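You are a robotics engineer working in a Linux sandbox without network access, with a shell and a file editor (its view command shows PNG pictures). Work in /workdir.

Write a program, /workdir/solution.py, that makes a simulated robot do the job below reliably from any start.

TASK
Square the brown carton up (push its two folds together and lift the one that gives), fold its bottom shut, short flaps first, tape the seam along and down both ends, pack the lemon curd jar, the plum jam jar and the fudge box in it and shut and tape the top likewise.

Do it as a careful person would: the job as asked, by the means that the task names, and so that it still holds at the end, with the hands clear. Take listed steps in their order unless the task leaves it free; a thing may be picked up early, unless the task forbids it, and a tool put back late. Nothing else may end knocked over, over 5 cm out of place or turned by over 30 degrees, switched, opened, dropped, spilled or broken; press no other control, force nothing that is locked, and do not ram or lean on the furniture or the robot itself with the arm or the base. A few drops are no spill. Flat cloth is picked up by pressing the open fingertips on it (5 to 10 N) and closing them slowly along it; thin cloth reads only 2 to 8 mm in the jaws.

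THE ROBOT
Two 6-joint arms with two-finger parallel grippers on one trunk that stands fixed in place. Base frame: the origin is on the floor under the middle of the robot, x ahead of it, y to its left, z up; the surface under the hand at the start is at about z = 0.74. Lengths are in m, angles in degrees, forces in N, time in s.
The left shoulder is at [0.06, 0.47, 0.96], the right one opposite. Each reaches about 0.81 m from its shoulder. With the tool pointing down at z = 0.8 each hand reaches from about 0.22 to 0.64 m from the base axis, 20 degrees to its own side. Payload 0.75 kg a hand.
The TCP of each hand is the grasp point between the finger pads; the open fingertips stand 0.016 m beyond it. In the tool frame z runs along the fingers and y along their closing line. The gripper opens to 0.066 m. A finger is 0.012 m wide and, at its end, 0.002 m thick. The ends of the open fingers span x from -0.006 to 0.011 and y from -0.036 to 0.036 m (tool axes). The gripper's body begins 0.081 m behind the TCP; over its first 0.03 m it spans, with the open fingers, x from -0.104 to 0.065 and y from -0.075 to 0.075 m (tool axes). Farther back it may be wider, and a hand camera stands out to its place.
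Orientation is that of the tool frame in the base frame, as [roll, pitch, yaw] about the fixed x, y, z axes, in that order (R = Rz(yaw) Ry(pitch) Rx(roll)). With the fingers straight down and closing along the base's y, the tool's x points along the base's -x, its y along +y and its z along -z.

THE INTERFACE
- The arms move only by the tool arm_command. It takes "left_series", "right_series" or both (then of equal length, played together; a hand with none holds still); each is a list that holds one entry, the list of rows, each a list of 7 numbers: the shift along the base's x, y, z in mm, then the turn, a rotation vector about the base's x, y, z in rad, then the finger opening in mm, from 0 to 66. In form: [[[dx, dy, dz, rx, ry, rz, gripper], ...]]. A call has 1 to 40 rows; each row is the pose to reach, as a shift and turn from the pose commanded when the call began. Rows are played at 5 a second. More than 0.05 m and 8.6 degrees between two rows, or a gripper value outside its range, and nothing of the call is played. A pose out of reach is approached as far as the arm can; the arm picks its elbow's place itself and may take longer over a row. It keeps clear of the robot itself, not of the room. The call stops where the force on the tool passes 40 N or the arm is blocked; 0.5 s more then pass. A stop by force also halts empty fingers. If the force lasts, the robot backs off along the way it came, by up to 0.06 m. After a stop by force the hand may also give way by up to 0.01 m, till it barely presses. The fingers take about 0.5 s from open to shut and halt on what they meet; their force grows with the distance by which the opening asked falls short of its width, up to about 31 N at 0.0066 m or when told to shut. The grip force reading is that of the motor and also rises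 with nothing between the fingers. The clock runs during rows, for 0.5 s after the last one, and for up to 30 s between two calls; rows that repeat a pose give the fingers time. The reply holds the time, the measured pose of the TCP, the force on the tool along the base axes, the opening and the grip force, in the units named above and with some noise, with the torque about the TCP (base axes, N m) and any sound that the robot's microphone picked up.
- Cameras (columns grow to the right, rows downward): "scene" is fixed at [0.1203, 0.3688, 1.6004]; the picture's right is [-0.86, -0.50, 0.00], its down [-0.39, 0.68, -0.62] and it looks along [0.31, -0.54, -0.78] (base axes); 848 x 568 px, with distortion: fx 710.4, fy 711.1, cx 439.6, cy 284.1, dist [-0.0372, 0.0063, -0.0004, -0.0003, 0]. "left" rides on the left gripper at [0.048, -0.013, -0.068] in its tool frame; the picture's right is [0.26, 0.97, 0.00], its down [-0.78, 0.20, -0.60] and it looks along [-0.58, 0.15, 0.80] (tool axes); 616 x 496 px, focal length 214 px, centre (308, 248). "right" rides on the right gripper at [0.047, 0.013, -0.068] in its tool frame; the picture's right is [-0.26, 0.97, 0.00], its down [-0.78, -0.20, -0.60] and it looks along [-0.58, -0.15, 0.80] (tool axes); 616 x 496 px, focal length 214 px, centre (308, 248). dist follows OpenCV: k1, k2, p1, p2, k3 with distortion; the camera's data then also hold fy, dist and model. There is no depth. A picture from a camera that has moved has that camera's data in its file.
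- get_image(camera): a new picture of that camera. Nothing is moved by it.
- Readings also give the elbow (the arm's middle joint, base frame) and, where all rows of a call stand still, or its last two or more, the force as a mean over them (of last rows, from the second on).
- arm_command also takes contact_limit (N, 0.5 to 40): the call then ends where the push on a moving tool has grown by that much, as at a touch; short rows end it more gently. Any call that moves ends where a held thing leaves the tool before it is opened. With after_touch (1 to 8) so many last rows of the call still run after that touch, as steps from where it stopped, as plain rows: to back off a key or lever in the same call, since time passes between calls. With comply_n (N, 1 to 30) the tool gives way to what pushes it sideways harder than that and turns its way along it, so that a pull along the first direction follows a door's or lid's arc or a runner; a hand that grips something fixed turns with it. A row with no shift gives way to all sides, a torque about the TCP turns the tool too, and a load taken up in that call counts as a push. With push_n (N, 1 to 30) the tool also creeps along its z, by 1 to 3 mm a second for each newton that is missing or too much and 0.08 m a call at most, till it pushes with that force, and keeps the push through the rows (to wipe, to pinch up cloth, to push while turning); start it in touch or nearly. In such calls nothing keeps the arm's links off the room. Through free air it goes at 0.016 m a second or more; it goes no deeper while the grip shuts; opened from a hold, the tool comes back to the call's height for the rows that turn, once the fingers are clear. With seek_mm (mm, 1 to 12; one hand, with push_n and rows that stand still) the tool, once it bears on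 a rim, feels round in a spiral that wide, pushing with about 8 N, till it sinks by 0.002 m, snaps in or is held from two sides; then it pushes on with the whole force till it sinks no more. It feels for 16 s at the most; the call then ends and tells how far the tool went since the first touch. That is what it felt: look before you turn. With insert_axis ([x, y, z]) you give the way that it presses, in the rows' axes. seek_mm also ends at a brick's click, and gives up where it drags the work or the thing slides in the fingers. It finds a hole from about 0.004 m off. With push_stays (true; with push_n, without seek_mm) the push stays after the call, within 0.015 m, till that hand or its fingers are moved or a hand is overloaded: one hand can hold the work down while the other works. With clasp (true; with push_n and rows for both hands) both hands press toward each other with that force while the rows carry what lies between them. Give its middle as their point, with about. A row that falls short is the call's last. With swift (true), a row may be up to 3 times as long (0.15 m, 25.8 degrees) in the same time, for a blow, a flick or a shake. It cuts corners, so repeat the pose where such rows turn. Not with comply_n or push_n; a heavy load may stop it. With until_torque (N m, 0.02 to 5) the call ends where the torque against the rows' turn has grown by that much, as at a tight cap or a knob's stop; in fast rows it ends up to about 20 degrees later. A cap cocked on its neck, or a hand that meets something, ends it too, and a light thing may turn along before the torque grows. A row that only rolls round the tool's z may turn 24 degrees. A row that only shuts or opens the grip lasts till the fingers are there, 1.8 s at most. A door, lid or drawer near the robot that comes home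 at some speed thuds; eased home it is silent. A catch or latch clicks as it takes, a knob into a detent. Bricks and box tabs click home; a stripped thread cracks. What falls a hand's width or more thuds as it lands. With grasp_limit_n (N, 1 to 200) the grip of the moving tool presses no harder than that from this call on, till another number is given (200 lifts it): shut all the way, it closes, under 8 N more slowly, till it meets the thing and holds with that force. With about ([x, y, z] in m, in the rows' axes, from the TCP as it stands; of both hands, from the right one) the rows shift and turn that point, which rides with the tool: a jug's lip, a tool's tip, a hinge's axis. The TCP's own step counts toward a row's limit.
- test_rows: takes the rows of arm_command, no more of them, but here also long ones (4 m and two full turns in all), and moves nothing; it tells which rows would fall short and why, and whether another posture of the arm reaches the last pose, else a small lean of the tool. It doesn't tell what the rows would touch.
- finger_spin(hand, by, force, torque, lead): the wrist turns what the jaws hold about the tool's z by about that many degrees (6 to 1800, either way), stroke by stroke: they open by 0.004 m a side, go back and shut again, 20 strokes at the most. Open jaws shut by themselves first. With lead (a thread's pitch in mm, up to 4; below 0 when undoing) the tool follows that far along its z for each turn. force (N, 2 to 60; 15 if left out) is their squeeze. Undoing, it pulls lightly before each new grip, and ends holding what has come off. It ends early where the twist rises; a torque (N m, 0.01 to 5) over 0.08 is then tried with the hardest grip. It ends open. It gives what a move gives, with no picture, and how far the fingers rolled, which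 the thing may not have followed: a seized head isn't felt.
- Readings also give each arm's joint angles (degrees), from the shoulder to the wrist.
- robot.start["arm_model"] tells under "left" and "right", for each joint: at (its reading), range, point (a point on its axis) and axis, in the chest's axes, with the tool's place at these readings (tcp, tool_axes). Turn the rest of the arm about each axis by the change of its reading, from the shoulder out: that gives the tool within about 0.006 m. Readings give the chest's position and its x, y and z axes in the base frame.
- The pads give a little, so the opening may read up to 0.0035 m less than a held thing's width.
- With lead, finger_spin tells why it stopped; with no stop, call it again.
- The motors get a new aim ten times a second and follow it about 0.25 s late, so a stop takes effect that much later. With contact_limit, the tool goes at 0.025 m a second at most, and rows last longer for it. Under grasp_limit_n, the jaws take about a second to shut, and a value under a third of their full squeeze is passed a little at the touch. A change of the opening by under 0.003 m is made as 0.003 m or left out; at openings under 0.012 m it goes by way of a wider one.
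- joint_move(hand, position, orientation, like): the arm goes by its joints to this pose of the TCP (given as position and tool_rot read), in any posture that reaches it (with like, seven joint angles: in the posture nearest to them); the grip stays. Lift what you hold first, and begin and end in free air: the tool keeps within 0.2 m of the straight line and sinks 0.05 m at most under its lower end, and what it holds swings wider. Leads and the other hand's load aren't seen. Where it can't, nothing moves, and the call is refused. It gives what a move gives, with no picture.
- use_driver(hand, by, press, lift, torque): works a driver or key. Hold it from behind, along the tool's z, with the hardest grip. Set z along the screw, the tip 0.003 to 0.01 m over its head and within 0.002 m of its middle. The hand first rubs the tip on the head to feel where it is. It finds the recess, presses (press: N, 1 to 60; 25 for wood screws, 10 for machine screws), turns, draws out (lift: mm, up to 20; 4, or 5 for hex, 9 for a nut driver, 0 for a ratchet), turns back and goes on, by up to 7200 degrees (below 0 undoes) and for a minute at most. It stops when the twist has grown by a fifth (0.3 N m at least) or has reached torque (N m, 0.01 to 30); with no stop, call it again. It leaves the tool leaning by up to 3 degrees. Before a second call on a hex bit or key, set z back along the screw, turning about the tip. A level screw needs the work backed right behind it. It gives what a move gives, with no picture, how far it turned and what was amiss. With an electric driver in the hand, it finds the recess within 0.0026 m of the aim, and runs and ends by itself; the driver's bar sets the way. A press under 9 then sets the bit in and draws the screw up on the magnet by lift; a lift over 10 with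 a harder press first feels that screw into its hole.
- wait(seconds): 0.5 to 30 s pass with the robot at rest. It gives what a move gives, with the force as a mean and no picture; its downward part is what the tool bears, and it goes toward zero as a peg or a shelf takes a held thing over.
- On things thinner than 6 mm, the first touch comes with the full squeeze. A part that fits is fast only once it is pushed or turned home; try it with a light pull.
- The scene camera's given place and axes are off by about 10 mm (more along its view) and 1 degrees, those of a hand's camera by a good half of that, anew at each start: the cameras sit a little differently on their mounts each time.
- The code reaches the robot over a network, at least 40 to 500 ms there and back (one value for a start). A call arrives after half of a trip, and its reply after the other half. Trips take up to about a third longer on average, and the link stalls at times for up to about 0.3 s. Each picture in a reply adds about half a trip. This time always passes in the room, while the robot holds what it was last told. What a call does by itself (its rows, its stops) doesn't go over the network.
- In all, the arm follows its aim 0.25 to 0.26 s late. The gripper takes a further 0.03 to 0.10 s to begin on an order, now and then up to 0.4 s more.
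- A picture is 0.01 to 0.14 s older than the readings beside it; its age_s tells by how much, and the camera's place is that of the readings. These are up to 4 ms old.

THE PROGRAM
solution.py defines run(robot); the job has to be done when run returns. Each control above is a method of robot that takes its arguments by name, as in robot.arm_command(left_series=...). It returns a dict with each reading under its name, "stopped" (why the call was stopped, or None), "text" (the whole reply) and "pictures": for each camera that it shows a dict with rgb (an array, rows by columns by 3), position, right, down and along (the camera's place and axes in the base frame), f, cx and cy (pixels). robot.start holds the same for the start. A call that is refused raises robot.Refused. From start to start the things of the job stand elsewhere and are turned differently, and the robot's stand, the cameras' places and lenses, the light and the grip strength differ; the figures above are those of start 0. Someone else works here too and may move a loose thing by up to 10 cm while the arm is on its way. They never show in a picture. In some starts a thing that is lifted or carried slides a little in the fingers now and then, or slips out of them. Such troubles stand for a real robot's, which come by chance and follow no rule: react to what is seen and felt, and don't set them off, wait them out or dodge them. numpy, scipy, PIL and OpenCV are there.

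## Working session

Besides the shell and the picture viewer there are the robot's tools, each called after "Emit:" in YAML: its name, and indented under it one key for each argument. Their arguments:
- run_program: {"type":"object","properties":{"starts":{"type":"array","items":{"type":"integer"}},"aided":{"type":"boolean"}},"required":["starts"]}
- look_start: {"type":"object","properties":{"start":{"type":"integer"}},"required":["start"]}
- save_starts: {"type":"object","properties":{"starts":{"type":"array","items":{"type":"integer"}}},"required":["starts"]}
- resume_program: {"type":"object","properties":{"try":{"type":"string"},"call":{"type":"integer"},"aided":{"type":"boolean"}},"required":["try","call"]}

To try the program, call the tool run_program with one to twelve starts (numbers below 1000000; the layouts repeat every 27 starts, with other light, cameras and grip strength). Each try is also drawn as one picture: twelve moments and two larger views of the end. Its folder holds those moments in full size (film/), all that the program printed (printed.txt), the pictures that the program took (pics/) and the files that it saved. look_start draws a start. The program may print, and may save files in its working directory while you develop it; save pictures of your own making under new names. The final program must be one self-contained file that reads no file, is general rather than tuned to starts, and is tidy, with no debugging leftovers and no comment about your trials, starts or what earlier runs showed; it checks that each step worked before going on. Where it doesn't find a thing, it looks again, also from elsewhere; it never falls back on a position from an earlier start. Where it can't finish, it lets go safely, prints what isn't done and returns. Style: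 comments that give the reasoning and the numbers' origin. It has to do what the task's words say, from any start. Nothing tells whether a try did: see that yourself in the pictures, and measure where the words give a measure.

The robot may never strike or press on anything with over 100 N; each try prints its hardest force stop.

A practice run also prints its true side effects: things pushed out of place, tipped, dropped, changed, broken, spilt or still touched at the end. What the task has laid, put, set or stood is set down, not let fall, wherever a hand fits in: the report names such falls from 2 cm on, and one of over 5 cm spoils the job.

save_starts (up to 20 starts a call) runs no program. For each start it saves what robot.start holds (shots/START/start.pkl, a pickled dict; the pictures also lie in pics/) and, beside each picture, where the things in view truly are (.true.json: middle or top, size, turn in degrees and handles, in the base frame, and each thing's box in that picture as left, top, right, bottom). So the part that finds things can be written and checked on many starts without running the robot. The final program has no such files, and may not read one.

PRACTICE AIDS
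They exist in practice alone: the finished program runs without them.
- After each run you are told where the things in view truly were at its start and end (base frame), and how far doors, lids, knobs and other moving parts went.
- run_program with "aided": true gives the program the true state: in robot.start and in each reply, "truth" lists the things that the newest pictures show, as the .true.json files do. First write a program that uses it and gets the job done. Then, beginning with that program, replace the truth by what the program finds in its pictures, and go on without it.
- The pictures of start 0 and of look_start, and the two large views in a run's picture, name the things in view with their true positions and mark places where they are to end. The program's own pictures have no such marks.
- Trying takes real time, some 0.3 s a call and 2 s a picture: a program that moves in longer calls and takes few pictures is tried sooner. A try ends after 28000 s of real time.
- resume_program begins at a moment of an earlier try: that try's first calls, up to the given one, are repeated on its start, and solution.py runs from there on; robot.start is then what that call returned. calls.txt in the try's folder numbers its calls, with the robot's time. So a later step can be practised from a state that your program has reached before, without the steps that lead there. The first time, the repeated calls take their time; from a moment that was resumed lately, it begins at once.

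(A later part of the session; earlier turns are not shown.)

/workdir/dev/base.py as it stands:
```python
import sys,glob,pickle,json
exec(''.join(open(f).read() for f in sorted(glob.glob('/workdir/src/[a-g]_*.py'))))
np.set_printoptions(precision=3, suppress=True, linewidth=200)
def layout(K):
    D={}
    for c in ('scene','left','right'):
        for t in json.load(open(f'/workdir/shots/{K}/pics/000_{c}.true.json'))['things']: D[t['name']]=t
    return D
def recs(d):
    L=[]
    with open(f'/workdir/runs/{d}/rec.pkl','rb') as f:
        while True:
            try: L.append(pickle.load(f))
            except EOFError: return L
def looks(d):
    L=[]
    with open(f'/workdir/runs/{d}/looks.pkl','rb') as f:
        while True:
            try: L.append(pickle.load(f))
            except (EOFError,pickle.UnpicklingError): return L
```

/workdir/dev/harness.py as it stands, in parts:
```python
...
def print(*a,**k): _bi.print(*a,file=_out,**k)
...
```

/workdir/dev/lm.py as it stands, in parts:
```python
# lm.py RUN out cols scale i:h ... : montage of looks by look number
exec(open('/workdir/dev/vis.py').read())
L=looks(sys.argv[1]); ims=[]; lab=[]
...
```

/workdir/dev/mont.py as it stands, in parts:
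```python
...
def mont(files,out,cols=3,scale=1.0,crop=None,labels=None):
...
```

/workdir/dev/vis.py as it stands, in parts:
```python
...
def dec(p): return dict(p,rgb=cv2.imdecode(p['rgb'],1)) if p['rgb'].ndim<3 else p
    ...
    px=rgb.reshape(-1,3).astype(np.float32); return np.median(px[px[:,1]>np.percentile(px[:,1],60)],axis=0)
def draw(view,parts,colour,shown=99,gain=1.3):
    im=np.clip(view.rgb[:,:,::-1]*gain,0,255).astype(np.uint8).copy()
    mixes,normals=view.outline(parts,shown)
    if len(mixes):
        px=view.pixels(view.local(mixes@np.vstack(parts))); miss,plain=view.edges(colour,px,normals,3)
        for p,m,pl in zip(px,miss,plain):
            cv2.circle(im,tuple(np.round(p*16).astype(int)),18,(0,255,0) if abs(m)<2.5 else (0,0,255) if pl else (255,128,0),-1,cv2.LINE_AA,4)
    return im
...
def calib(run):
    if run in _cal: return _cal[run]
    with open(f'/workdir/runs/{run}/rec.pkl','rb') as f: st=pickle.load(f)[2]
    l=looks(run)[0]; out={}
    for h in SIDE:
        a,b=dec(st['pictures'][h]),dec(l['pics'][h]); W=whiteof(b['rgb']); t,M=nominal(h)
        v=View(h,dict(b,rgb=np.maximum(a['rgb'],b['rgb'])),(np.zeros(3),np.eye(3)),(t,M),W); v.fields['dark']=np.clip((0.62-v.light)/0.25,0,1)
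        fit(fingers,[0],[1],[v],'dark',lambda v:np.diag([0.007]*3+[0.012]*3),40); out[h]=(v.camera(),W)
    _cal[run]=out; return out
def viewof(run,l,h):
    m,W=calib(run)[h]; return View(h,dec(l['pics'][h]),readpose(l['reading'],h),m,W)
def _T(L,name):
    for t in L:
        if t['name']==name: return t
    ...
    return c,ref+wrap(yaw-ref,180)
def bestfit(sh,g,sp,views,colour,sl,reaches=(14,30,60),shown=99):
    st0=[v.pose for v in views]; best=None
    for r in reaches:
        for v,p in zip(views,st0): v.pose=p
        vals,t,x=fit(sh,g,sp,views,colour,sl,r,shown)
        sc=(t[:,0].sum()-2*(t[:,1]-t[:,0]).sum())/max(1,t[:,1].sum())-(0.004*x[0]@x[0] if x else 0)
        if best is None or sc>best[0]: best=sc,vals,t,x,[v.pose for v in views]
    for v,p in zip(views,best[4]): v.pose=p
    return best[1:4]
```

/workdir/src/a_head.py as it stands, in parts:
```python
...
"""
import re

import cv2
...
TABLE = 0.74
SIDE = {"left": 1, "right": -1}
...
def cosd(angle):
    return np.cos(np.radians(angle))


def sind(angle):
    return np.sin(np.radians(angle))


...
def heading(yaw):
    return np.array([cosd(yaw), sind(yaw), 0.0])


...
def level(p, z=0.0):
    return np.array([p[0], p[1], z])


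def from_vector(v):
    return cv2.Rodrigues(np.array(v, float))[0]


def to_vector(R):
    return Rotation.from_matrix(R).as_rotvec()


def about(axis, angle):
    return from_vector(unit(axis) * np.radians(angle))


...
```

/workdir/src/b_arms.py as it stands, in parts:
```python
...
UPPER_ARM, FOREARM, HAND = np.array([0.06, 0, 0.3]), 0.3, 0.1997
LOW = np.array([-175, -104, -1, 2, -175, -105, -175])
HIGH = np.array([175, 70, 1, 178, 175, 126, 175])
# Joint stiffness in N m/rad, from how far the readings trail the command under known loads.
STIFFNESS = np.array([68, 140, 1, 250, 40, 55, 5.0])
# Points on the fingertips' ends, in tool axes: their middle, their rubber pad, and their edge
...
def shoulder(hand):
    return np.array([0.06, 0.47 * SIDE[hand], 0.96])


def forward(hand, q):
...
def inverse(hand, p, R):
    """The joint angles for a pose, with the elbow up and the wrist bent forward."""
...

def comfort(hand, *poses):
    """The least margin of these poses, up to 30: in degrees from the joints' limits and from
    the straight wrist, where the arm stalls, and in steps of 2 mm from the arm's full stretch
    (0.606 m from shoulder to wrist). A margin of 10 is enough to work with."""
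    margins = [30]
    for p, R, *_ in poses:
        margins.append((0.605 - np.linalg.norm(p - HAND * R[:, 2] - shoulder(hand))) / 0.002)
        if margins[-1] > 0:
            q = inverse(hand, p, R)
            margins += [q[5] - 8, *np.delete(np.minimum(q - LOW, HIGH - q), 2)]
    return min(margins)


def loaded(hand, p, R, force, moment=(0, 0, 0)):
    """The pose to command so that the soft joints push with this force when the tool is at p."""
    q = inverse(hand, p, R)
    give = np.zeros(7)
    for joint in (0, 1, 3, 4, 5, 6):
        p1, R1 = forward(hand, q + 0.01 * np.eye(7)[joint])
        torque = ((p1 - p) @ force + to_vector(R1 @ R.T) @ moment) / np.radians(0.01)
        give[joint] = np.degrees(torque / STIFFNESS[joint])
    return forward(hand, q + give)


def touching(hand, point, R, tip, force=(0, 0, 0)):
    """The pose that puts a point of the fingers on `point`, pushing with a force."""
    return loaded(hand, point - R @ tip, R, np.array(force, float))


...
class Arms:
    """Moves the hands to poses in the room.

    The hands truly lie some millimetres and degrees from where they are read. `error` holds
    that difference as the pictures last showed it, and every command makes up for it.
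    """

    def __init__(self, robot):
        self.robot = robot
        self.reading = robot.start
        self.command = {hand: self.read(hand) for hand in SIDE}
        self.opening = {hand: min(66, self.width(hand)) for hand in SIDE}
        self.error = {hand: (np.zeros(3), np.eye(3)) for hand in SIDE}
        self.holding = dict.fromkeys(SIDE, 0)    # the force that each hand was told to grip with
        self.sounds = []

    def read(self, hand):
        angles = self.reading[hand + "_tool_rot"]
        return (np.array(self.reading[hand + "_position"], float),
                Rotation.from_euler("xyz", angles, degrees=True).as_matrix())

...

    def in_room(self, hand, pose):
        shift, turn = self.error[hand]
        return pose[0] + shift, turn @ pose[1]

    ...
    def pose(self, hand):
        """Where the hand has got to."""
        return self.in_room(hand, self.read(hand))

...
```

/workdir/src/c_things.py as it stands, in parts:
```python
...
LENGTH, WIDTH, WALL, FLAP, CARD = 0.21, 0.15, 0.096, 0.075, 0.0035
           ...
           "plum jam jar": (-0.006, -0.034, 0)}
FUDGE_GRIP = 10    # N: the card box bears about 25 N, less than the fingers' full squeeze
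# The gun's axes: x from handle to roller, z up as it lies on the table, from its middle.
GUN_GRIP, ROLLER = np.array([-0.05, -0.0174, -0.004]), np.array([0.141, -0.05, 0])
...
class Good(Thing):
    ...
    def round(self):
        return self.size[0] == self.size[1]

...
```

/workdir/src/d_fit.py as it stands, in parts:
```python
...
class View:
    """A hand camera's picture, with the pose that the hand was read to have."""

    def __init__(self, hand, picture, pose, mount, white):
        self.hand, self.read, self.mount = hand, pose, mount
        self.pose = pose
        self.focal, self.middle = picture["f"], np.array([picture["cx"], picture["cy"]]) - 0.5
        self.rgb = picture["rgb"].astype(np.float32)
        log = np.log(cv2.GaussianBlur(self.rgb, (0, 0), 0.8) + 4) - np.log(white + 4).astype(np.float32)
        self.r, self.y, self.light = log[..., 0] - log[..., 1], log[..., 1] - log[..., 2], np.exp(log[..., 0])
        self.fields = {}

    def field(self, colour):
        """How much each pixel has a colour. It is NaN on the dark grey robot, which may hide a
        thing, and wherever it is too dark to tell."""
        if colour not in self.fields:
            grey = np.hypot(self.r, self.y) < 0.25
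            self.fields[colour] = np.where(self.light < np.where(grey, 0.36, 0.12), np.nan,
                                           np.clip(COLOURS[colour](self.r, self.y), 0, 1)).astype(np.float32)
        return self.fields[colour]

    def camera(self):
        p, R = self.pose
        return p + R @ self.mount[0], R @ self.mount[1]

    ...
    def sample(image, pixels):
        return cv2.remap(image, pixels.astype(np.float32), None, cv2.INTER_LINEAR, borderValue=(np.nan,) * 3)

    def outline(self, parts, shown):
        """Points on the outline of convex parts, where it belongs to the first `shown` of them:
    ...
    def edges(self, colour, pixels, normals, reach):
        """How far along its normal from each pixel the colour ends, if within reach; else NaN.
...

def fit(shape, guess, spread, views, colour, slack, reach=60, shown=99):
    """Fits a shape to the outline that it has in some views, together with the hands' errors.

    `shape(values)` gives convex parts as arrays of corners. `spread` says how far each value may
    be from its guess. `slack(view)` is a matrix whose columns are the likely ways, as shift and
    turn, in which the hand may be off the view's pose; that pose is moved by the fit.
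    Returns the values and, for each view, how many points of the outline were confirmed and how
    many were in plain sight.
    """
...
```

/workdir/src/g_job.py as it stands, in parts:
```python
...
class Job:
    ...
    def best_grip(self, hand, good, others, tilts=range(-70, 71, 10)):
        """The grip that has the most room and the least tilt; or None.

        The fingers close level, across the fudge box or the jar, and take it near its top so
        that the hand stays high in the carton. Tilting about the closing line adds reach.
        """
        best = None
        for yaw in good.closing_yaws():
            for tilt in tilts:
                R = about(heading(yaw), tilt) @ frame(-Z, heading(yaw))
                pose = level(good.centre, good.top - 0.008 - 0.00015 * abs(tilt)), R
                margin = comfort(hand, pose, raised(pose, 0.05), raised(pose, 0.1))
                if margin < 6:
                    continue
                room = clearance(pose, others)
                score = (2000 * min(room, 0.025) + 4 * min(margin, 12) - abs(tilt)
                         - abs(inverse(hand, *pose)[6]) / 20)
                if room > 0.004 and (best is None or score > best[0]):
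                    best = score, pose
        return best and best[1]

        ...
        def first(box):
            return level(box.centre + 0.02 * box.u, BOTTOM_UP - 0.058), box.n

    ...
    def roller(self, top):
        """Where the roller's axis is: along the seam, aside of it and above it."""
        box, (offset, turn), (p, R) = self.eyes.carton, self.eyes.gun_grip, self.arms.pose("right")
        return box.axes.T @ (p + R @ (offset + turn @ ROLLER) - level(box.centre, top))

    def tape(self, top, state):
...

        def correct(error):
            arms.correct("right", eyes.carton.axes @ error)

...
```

View /workdir/v/a.png

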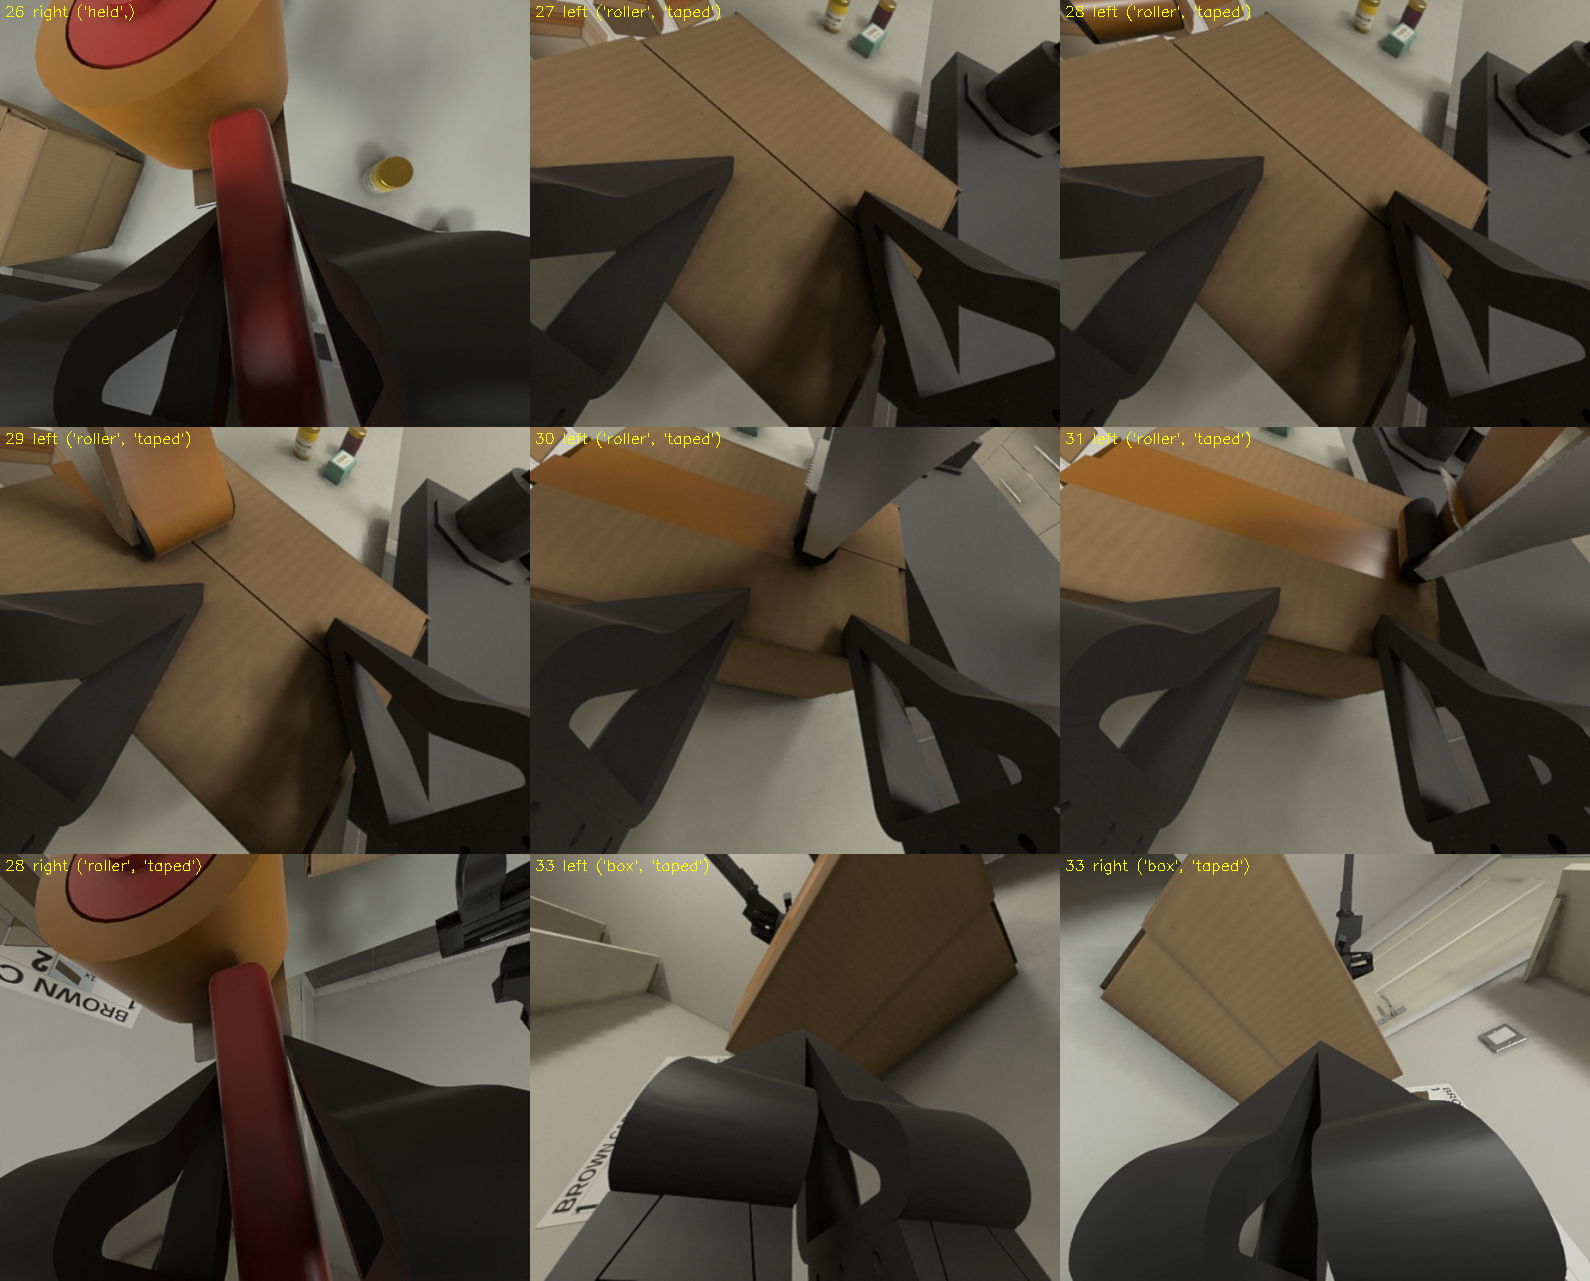

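```bash
cd /workdir && python3 - <<'EOF'
s=open('src/d_fit.py').read()
i=s.index('def fit(shape')
s=s[:i]+'''class Fit:
    """A shape fitted to its outline in some views, together with the hands' errors.

    `shape(values)` gives layers, each as a colour, convex parts of that colour, and parts that
    may hide them. `spread` says how far each value may be from its guess. The outline is first
    sought within `reach` pixels.
    """

    def __init__(self, shape, guess, spread, views, reach):
        self.views = views = [copy.copy(view) for view in views]
        guess, spread, starts = np.array(guess, float), np.array(spread, float), [view.pose for view in views]
        # The unknowns, in units of their spreads: the values, both arms' joint offsets, and
        # what is left of each view's error.
        count, size = len(guess), len(guess) + 12 + 6 * len(views)
        slacks = np.zeros((len(views), 6, size))
        for i, view in enumerate(views):
            slacks[i, :, count:count + 12] = view.joint_slack
            slacks[i, :, count + 12 + 6 * i:count + 18 + 6 * i] = np.diag(np.repeat(view.slack, 3))
        state = np.zeros(size)
        for reach in [max(3, int(reach * 0.7 ** max(0, i - 1))) for i in range(4 + int(2 * np.log(reach)))]:
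            layers = shape(guess + spread * state[:count])
            changed = [shape(guess + spread * state[:count] + 0.01 * change) for change in np.diag(spread)]
            found, self.tally = [np.zeros((0, size + 2))], np.zeros((len(views), 2), int)
            for k, (colour, parts, hiding) in enumerate(layers):
                corners = np.vstack(parts + hiding)
                moves = np.array([np.vstack(other[k][1] + other[k][2]) - corners for other in changed]) / 0.01
                for view, slack, tally in zip(views, slacks, self.tally):
                    found.append(self.compare(view, slack, tally, colour, parts, hiding, moves, reach))
            found = np.vstack(found)
            rows, misses, noises, step = found[:, :-2], found[:, -2], found[:, -1], np.zeros(size)
            for share in (2, 1, 0.5, 0.3, 0.2):    # points that do not follow the others lose their say
                weight = 1 / (noises ** 2 + reach ** 2 / 10) / (1 + ((misses - rows @ step) / (1 + share * reach)) ** 2) ** 2
                covariance = np.linalg.inv(rows.T * weight @ rows + np.eye(size))
                step = covariance @ (rows.T * weight @ misses - state)
            state += step
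            for view, (p, R), off in zip(views, starts, slacks @ state):
                view.pose = p + off[:3], from_vector(off[3:]) @ R
        self.values, self.doubt = guess + spread * state[:count], spread * np.sqrt(np.diag(covariance)[:count])
        self.joints = state[count:count + 12], covariance[count:count + 12, count:count + 12]
        self.confirmed, plain = self.tally.sum(axis=0)
        self.surprise = state @ state
        # 1 for a perfect match. The 10 keeps a few chance points from making one.
        self.score = (3 * self.confirmed - 2 * plain) / (plain + 10) - 0.004 * self.surprise

    @staticmethod
    def compare(view, slack, tally, colour, parts, hiding, moves, reach):
        """For each point of the outline that has an edge near it: how the unknowns move it along
        its normal, how far off the edge is, and the noise of that, all in pixels. Adds to the
        tally how many points were confirmed, and how many were in plain sight."""
        mixes, normals = view.outline(parts + hiding, len(parts))
        if not len(mixes):
            return np.zeros((0, slack.shape[1] + 2))
        points = mixes @ np.vstack(parts + hiding)
        local = view.local(points)
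        miss, plain = view.edges(colour, view.pixels(local), normals, reach)
        found, scale = np.isfinite(miss), view.focal / local[:, 2]
        close = np.nan_to_num(np.abs(miss), nan=99) < 2 + 0.001 * scale
        tally += close.sum(), (close | plain).sum()
        slope = np.c_[normals, -(normals * local[:, :2]).sum(axis=1) / local[:, 2]] * scale[:, None] @ view.camera()[1].T
        rows = -np.c_[slope, np.cross(points - view.pose[0], slope)] @ slack
        rows[:, :len(moves)] = ((mixes @ moves) * slope).sum(axis=2).T
        # Half a pixel and half a millimetre, but as if an outline held only 20 such findings,
        # since neighbouring points share their faults.
        noise = (0.5 + 0.0005 * scale) * np.sqrt(max(1, found.sum() / 20))
        return np.c_[rows, miss, noise][found]


def search(shape, guess, views, radius, turn):
    """Rough places for a shape whose first values are x, y and yaw, within a radius and a turn
    of the guess: those where the most of it falls on its colours. Yields the best first."""
    layers, middle = shape(guess), level(guess)
    step = max(0.008, np.ptp(np.vstack(layers[0][1]), axis=0).max() / 20)
    xy = np.mgrid[-radius:radius:step, -radius:radius:step, 0:1].reshape(3, -1).T
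    yaws = np.arange(-(turn // 10), turn // 10 + 1) * 10
    scores = np.zeros((len(yaws), len(xy)))
    for colour, parts, _ in layers:
        inner = np.vstack([part.mean(axis=0) + f * (part[::len(part) // 8] - part.mean(axis=0))[:8]
                           for part in parts for f in (0.5, 0.9)])
        for view in views:
            for score, yaw in zip(scores, yaws):
                points = middle + xy[:, None] + (inner - middle) @ about(Z, yaw).T
                pixels = view.pixels(view.local(points.reshape(-1, 3))).reshape(len(xy), -1, 2)
                score += np.nan_to_num(2 * view.sample(view.field(colour), pixels) - 1).mean(axis=1)
    while scores.max() > 0.1:
        k, i = np.unravel_index(scores.argmax(), scores.shape)
        yield np.r_[guess[:2] + xy[i, :2], guess[2] + yaws[k], guess[3:]]
        scores[np.ix_(np.abs(yaws - yaws[k]) < 25, np.linalg.norm(xy - xy[i], axis=1) < 0.04)] = 0
'''
s=s.replace('''    """A hand camera's picture, with the pose that the hand was read to have."""

    def __init__(self, hand, picture, pose, mount, white):
        self.hand, self.read, self.mount = hand, pose, mount
        self.pose = pose
''','''    """A hand camera's picture, with the pose that the hand was read to have.

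    `pose` is where the hand is reckoned to be. The columns of `joint_slack` are the likely ways,
    as shift and turn, in which the joints' offsets put it off that; `slack` is how far it may
    be off beyond those, in m and rad.
    """

    def __init__(self, hand, picture, read, mount, white):
        self.hand, self.read, self.mount = hand, read, mount
        self.pose, self.joint_slack, self.slack = read, 0, (0, 0)
''')
open('src/d_fit.py','w').write(s)
s=open('src/a_head.py').read().replace('import re\n','import copy\nimport itertools\nimport re\n'); open('src/a_head.py','w').write(s)

s=open('src/b_arms.py').read()
a=s.index('def comfort('); b=s.index('def loaded(')
s=s[:a]+'''def jacobian(hand, p, R):
    """The shift and turn of the tool for a degree of each joint."""
    q = inverse(hand, p, R)
    nudged = [forward(hand, q + 0.01 * np.eye(7)[joint]) for joint in JOINTS]
    return np.array([np.r_[p1 - p, to_vector(R1 @ R.T)] for p1, R1 in nudged]).T / 0.01


'''+s[b:]
a=s.index('    q = inverse(hand, p, R)\n    give'); b=s.index('def touching(')
s=s[:a]+'''    q, torque = inverse(hand, p, R), np.degrees(np.r_[force, moment] @ jacobian(hand, p, R))
    q[JOINTS] += np.degrees(torque / STIFFNESS)
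    return forward(hand, q)


'''+s[b:]
s=s.replace("STIFFNESS = np.array([68, 140, 1, 250, 40, 55, 5.0])","STIFFNESS = np.array([68, 140, 250, 40, 55, 5.0])")
s=s.replace("LOW = np.array([-175, -104, -1, 2, -175, -105, -175])\nHIGH = np.array([175, 70, 1, 178, 175, 126, 175])","JOINTS = [0, 1, 3, 4, 5, 6]\nLOW, HIGH = np.array([[-175, -104, 2, -175, -105, -175], [175, 70, 178, 175, 126, 175]])")
s=s.replace('''    The hands truly lie some millimetres and degrees from where they are read. `error` holds
    that difference as the pictures last showed it, and every command makes up for it.
''','''    The hands truly lie some millimetres and degrees from where they are read. Most of that is
    a constant offset of each joint, which the pictures reveal bit by bit; `error` is the rest,
    as last seen or felt. Every command makes up for both.
''')
s=s.replace('''        self.error = {hand: (np.zeros(3), np.eye(3)) for hand in SIDE}
''','''        self.offsets = {hand: np.zeros(7) for hand in SIDE}
        self.error = {hand: (np.zeros(3), np.eye(3)) for hand in SIDE}
''')
a=s.index('    def in_room('); b=s.index('    def correct(')
s=s[:a]+'''    def by_offsets(self, hand, pose):
        return forward(hand, inverse(hand, *pose) + self.offsets[hand])

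    def in_room(self, hand, pose):
        (shift, turn), (p, R) = self.error[hand], self.by_offsets(hand, pose)
        return p + shift, turn @ R

    def as_read(self, hand, pose):
        shift, turn = self.error[hand]
        return forward(hand, inverse(hand, pose[0] - shift, turn.T @ pose[1]) - self.offsets[hand])

    def comfort(self, hand, *poses):
        """The least margin of these poses, up to 30: in degrees from the joints' limits and from
        the straight wrist, where the arm stalls, and in steps of 2 mm from the arm's full stretch
        (0.606 m from shoulder to wrist). A margin of 10 is enough to work with."""
        margins = [30]
        for p, R, *_ in poses:
            margins.append((0.605 - np.linalg.norm(p - HAND * R[:, 2] - shoulder(hand))) / 0.002)
            if margins[-1] > 0:
                q = (inverse(hand, p, R) - self.offsets[hand])[JOINTS]
                margins += [q[4] - 8, *np.minimum(q - LOW, HIGH - q)]
        return min(margins)

'''+s[b:]
open('src/b_arms.py','w').write(s)
s=open('src/g_job.py').read().replace('comfort(','self.arms.comfort('); open('src/g_job.py','w').write(s)
EOF
cat > src/e_shapes.py <<'EOF'
# ---------------------------------------------------------------- the things' shapes
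# Each is a function of x, y, yaw and further values, as Fit and search take them.

CORNERS = np.array(list(itertools.product((-0.5, 0.5), repeat=3)))
RING = np.array([heading(yaw) for yaw in range(0, 360, 15)])


def block(middle, *edges):
    return middle + CORNERS @ np.array(edges)


def drum(x, y, radius, bottom, top):
    """An upright cylinder."""
    return np.vstack([(x, y, z) + radius * RING for z in (bottom, top)])


def placed(parts, centre, axes):
    return [centre + part @ axes.T for part in parts]


def finger_shape(_):
    """The last 0.028 m of the open fingers, in tool axes."""
    return [("dark", [np.array([(x, side * y, 0.016) for x in (-0.0024, 0.0075) for y in (0.033, 0.0347)]
                               + [(x, side * y, -0.012) for x in (-0.0122, 0.0128) for y in (0.0357, 0.048)])
                      for side in (-1, 1)], [])]


def jar_shape(values, foot=TABLE):
    """The lid. The glass below it has no clear outline."""
    x, y, _ = values
    return [("gold", [drum(x, y, JAR[0] / 2, foot + 0.052, foot + JAR[2])], [drum(x, y, 0.028, foot, foot + 0.05)])]


def fudge_shape(values, foot=TABLE):
    x, y, yaw = values
    return [("teal", [block((x, y, foot + FUDGE[2] / 2), *(about(Z, yaw) * FUDGE).T)], [])]


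def gun_layers(centre, axes, G=(-0.1535, -0.0325, -0.0174, 0.022, 0.032, 0.022, 0.007, 0.055, 0.024, 0.037)):
    """The red handle and hub, the roll, and the tape's run from the roll to the roller."""
    r = 0.003
    handle = np.array([(x, G[2] + a * (G[3] / 2 - r * k), b * (G[4] / 2 - r * (1 - k))) for x in G[:2] for a in (-1, 1) for b in (-1, 1) for k in (0, 1)])
    handle, hub, roll, run = placed([handle, drum(G[5], G[6], G[9], G[8] - 0.001, G[8]), drum(G[5], G[6], G[7], -G[8], G[8]),
                                     np.vstack([drum(*ROLLER[:2], 0.015, -0.028, 0.028), drum(G[5], G[6], G[7] - 0.006, -0.024, 0.024)])], centre, axes)
    return [("gun", [roll, handle], [run]), ("red", [hub], [])]


def gun_shape(values):
    x, y, yaw = values
    return gun_layers(np.array([x, y, GUN_HEIGHT]), about(Z, yaw))


def carton_parts(angle, upper, lower, G=(0.0, 0.003, 0.076, 0.076)):
    """Four walls and eight flaps, about the walls' middle. `angle` is that between a long and a
    short wall. The flaps' angles, inward, are given for the right, far, left and near side."""
    parts, slant = [], heading(angle)
    for side, (along, length, reach, half) in enumerate(
            [(X, LENGTH, -WIDTH * slant, WALL / 2), (slant, WIDTH, LENGTH * X, WALL / 2 - CARD),
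             (-X, LENGTH, WIDTH * slant, WALL / 2), (-slant, WIDTH, -LENGTH * X, WALL / 2 - CARD)]):
        out = np.array([along[1], -along[0], 0])
        middle = (reach + CARD * out) / 2
        parts.append(block(middle, length * along, CARD * out, 2 * half * Z))
        for up, fold in ((Z, upper[side]), (-Z, lower[side])):
            way, face = up * cosd(fold) - out * sind(fold), out * cosd(fold) + up * sind(fold)
            parts.append(block(middle + half * up + G[2 + side % 2] / 2 * way, (length - 2 * G[side % 2]) * along, CARD * face, G[2 + side % 2] * way))
    return parts


OPEN, CREASED, SHUT, SPREAD = (0, 0, 0, 0), (0, 94, 0, 94), (90, 94, 90, 94), (-55, 0, -55, 0)
# For each state of the carton: how it is turned from standing, its walls' angle, and its upper
# and lower flaps' angles.
STATES = {"flat": (about(X, 90), 2, OPEN, OPEN), "lying": (about(X, 90), 88, OPEN, OPEN),
          "bottom up": (np.eye(3), 90, OPEN, OPEN), "creased": (np.eye(3), 90, CREASED, OPEN),
          "taped": (np.eye(3), 90, SHUT, OPEN), "on end": (about(Y, -90), 90, SHUT, OPEN),
          "upright": (np.eye(3), 90, OPEN, SHUT), "spread": (np.eye(3), 90, SPREAD, SHUT),
          "half shut": (np.eye(3), 90, (-55, 94, -55, 85), SHUT), "shut": (np.eye(3), 90, SHUT, SHUT)}


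def carton_shape(state, *G):
    """Its further values are the walls' angle and the upper flaps' angles."""
    def shape(values):
        x, y, yaw, angle, *upper = values
        turn = about(Z, yaw) @ STATES[state][0] @ about(Z, 90 - angle if state == "on end" else 0)
        parts = placed(carton_parts(angle, upper, STATES[state][3], *G), 0, turn)
        return [("card", placed(parts, np.array([x, y, TABLE - min(part[:, 2].min() for part in parts)]), np.eye(3)), [])]
    return shape
EOF
python3 - <<'EOF'
import re
s=open('/workdir/src/c_things.py').read()
s=s.replace("FUDGE_GRIP =","JAR, FUDGE, GUN_HEIGHT = (0.053, 0.053, 0.064), (0.09, 0.05, 0.035), TABLE + 0.029\nFUDGE_GRIP =")
open('/workdir/src/c_things.py','w').write(s)
s=open('/workdir/src/d_fit.py').read()
s=s.replace('''        if colour not in self.fields:
''','''        if colour == "dark":
            return np.clip((0.62 - self.light) / 0.25, 0, 1)
        if colour not in self.fields:
''')
open('/workdir/src/d_fit.py','w').write(s)
s=open('/workdir/dev/vis.py').read()
a=s.index('def draw('); b=s.index('_cal={}')
s=s[:a]+'''def draw(view,layers,gain=1.3):
    im=np.clip(view.rgb[:,:,::-1]*gain,0,255).astype(np.uint8).copy()
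    for colour,parts,hid in layers:
      mixes,normals=view.outline(parts+hid,len(parts))
      if len(mixes):
        px=view.pixels(view.local(mixes@np.vstack(parts+hid))); miss,plain=view.edges(colour,px,normals,3)
        for p,m,pl in zip(px,miss,plain):
            cv2.circle(im,tuple(np.round(p*16).astype(int)),18,(0,255,0) if abs(m)<2.5 else (0,0,255) if pl else (255,128,0),-1,cv2.LINE_AA,4)
    return im
'''+s[b:]
s=s.replace(""" v.fields['dark']=np.clip((0.62-v.light)/0.25,0,1)
        fit(fingers,[0],[1],[v],'dark',lambda v:np.diag([0.007]*3+[0.012]*3),40); out[h]=(v.camera(),W)""",""" v.slack=(0.007,0.012)
        out[h]=(Fit(finger_shape,[0],[1],[v],40).views[0].camera(),W)""")
s=s[:s.index('def bestfit')]+'''def bestfit(sh,g,sp,views,reaches=(14,30,60)):
    return max((Fit(sh,g,sp,views,r) for r in reaches),key=lambda f:f.score)
'''
open('/workdir/dev/vis.py','w').write(s)
EOF
cat > dev/c8.py <<'EOF'
exec(open('/workdir/dev/vis.py').read())
import time
G0=np.array((-0.1535, -0.0325, -0.0174, 0.022, 0.032, 0.022, 0.007, 0.055, 0.024, 0.037)); ims=[]
for run in ('070_start4','070_start11','070_start0'):
    L=[l for l in looks(run) if l['tag'][0] in('gun','survey')][:3]
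    t=_T(L[0]['truth'],'red tape gun'); V=[viewof(run,l,'right') for l in L]
    for v in V: v.slack=(0.012,0.06)
    sh=lambda g: gun_layers(np.array(t['centre']),about(Z,t['yaw']),g)
    t0=time.time(); f=bestfit(sh,G0,[0.0005,0.002,0.0003,0.002,0.003,0.002,0.002,0.001,0.0005,0.002],V); print(run,f.values*1000,f.tally.tolist(),round(f.score,2),round(time.time()-t0,1))
    ims+=[draw(v,sh(f.values)) for v in f.views]
mont(ims[:6],'v/a.png',3,0.86)
EOF
python3 dev/c8.py
```

```text
070_start4 [-153.773  -32.068  -17.445   20.228   31.812   26.538    8.93    52.286   23.92    36.114] [[328, 335], [307, 315], [282, 317]] 0.76 0.6
070_start11 [-153.685  -32.996  -17.433   19.895   32.523   25.836    8.589   52.751   24.015   36.262] [[297, 314], [333, 336], [232, 243]] 0.83 0.7
070_start0 [-153.641  -32.745  -17.412   20.848   30.984   24.584    7.608   53.257   24.028   36.58 ] [[298, 313]] 0.8 0.2
```

View /workdir/v/a.png

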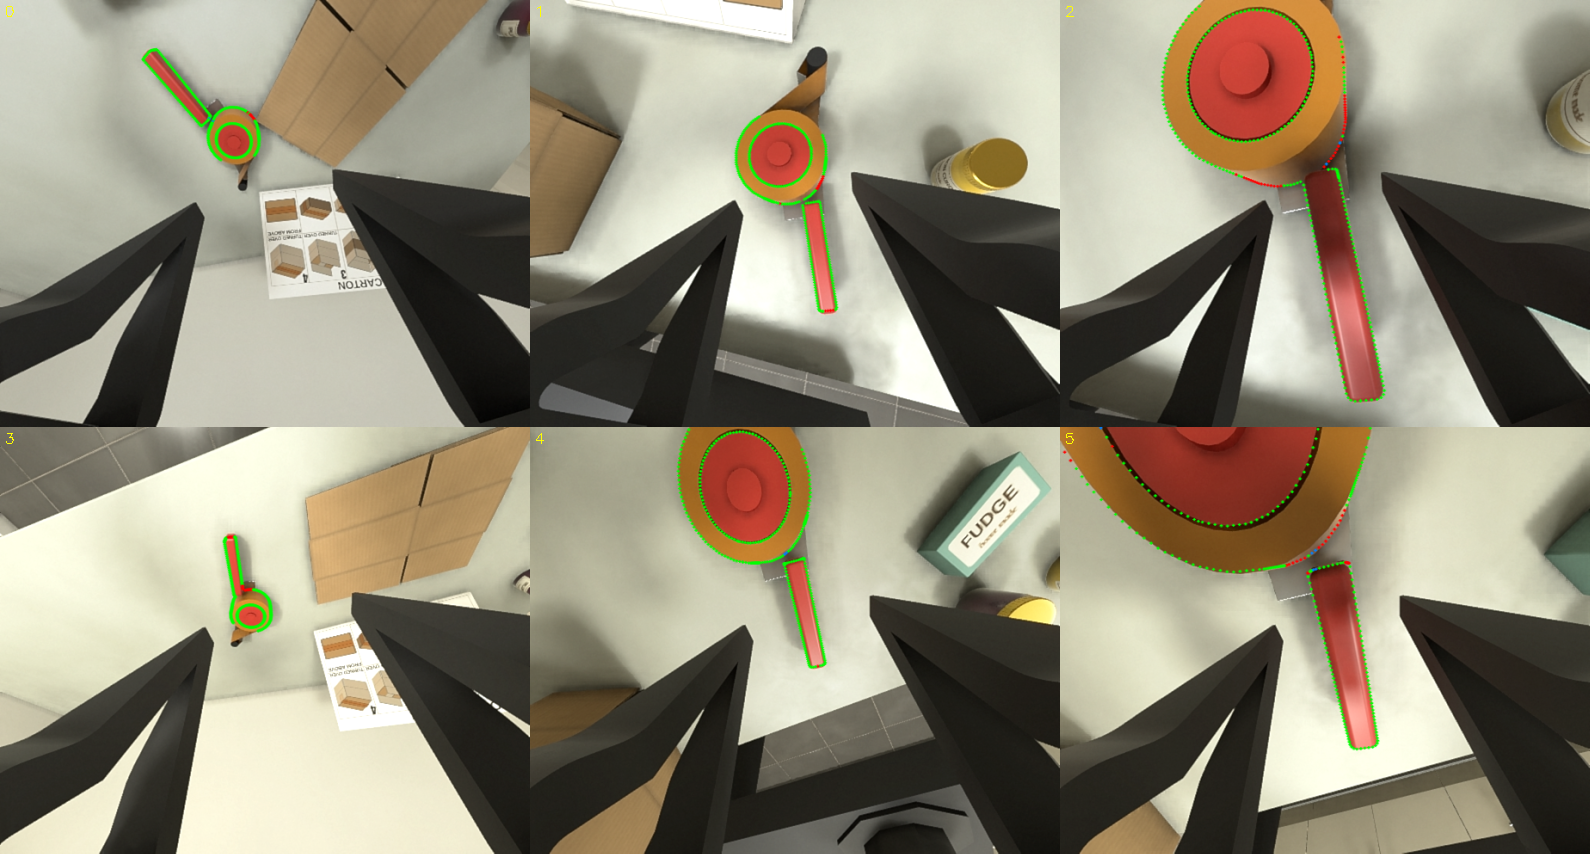

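```bash
cd /workdir && cat > dev/c9.py <<'EOF'
exec(open('/workdir/dev/vis.py').read())
ims=[]
L=looks('070_start4')
ims.append(cv2.resize(dec(L[24]['pics']['right'])['rgb'][30:180,230:417,::-1],(520,416),interpolation=cv2.INTER_CUBIC))
for run,i in (('070_start4',29),('070_start4',60),('070_start11',None),('070_start11',-1),('069_start4',None)):
    try: L=looks(run)
    except Exception: continue
    I=[k for k,l in enumerate(L) if l['tag'][0]=='roller']
    if i is None: i=I[2]
    if i==-1: i=I[-3]
    ims.append(cv2.resize(dec(L[i]['pics']['left'])['rgb'][0:240,20:320,::-1],(520,416),interpolation=cv2.INTER_CUBIC))
mont(ims,'v/a.png',3,1)
EOF
python3 dev/c9.py
```

```text
Traceback (most recent call last):
  File "/workdir/dev/c9.py", line 9, in <module>
    if i is None: i=I[2]
                    ~^^^
IndexError: list index out of range
```

View /workdir/v/a.png

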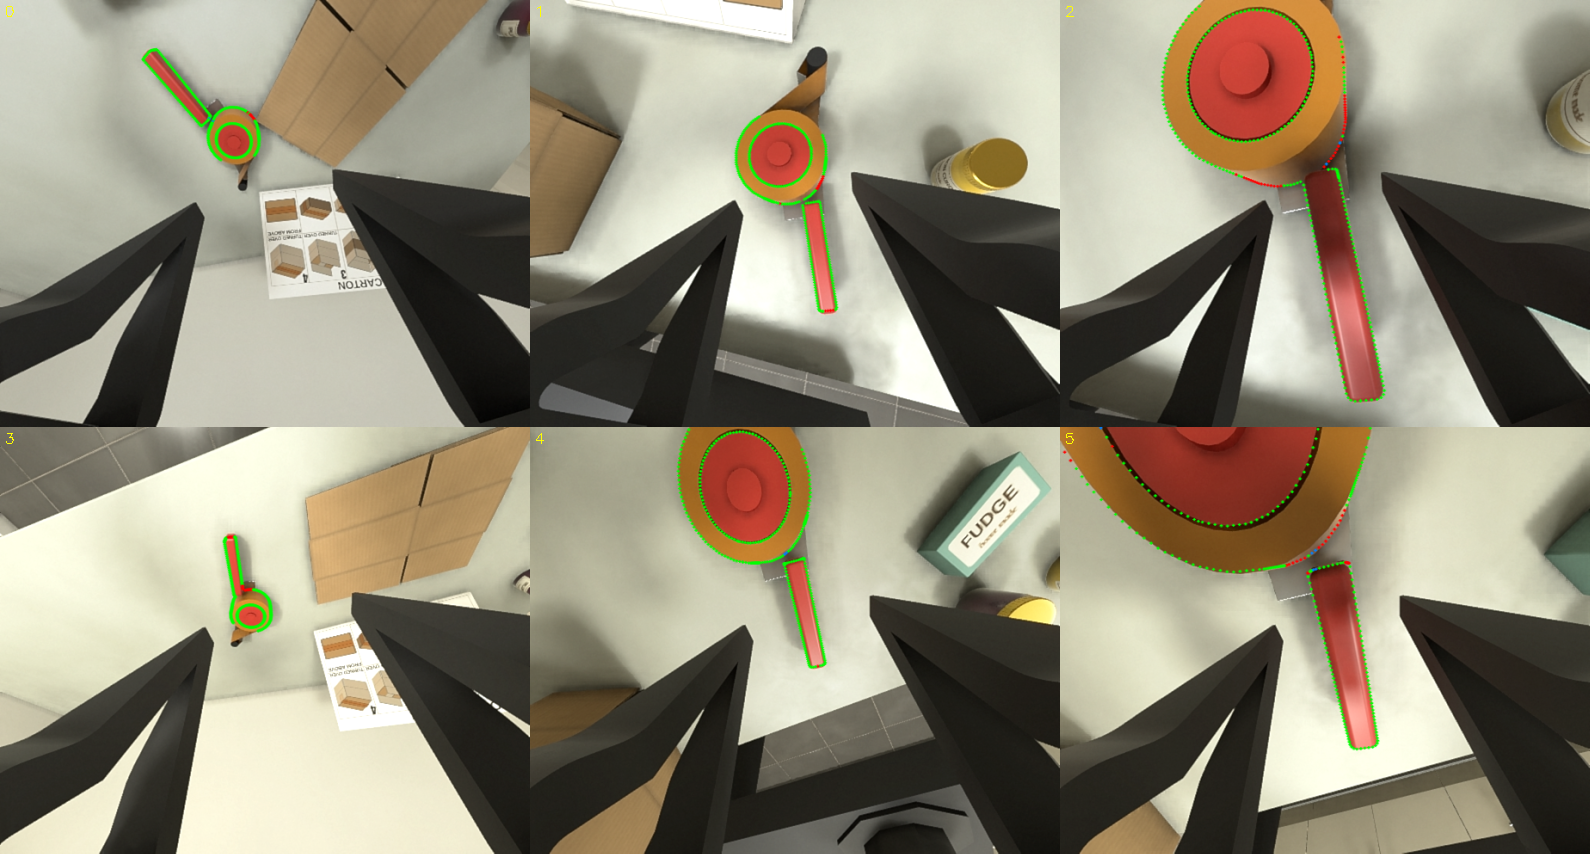

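```bash
cd /workdir && cat > dev/c9.py <<'EOF'
exec(open('/workdir/dev/vis.py').read())
ims=[]
L=looks('070_start4')
ims.append(cv2.resize(dec(L[24]['pics']['right'])['rgb'][30:180,230:417,::-1],(520,416),interpolation=cv2.INTER_CUBIC))
import os
for run in sorted(os.listdir('runs'),reverse=True)[:16]:
    try: L=looks(run)
    except Exception: continue
    I=[k for k,l in enumerate(L) if l['tag'][0]=='roller']
    print(run,I,end='; ')
    for i in I[2::5]:
        ims.append(cv2.resize(dec(L[i]['pics']['left'])['rgb'][0:240,20:320,::-1],(520,416),interpolation=cv2.INTER_CUBIC))
mont(ims[:3],'v/a.png',3,1)
EOF
python3 dev/c9.py
```

```text
071_start4 [27, 28, 29, 30, 31]; 070_start7 []; 070_start4 [27, 28, 29, 30, 31, 58, 59, 60, 61, 62]; 070_start11 [29, 30, 31, 32, 33, 60, 61]; 070_start0 []; 069_start4 []; 069_start3 []; 069_start11 []; 069_start0 []; 068_start11 []; 067_start11 []; 066_start11 []; 065_start11 []; 064_start11 []; 063_start11 []; 062_start11 []; 
```

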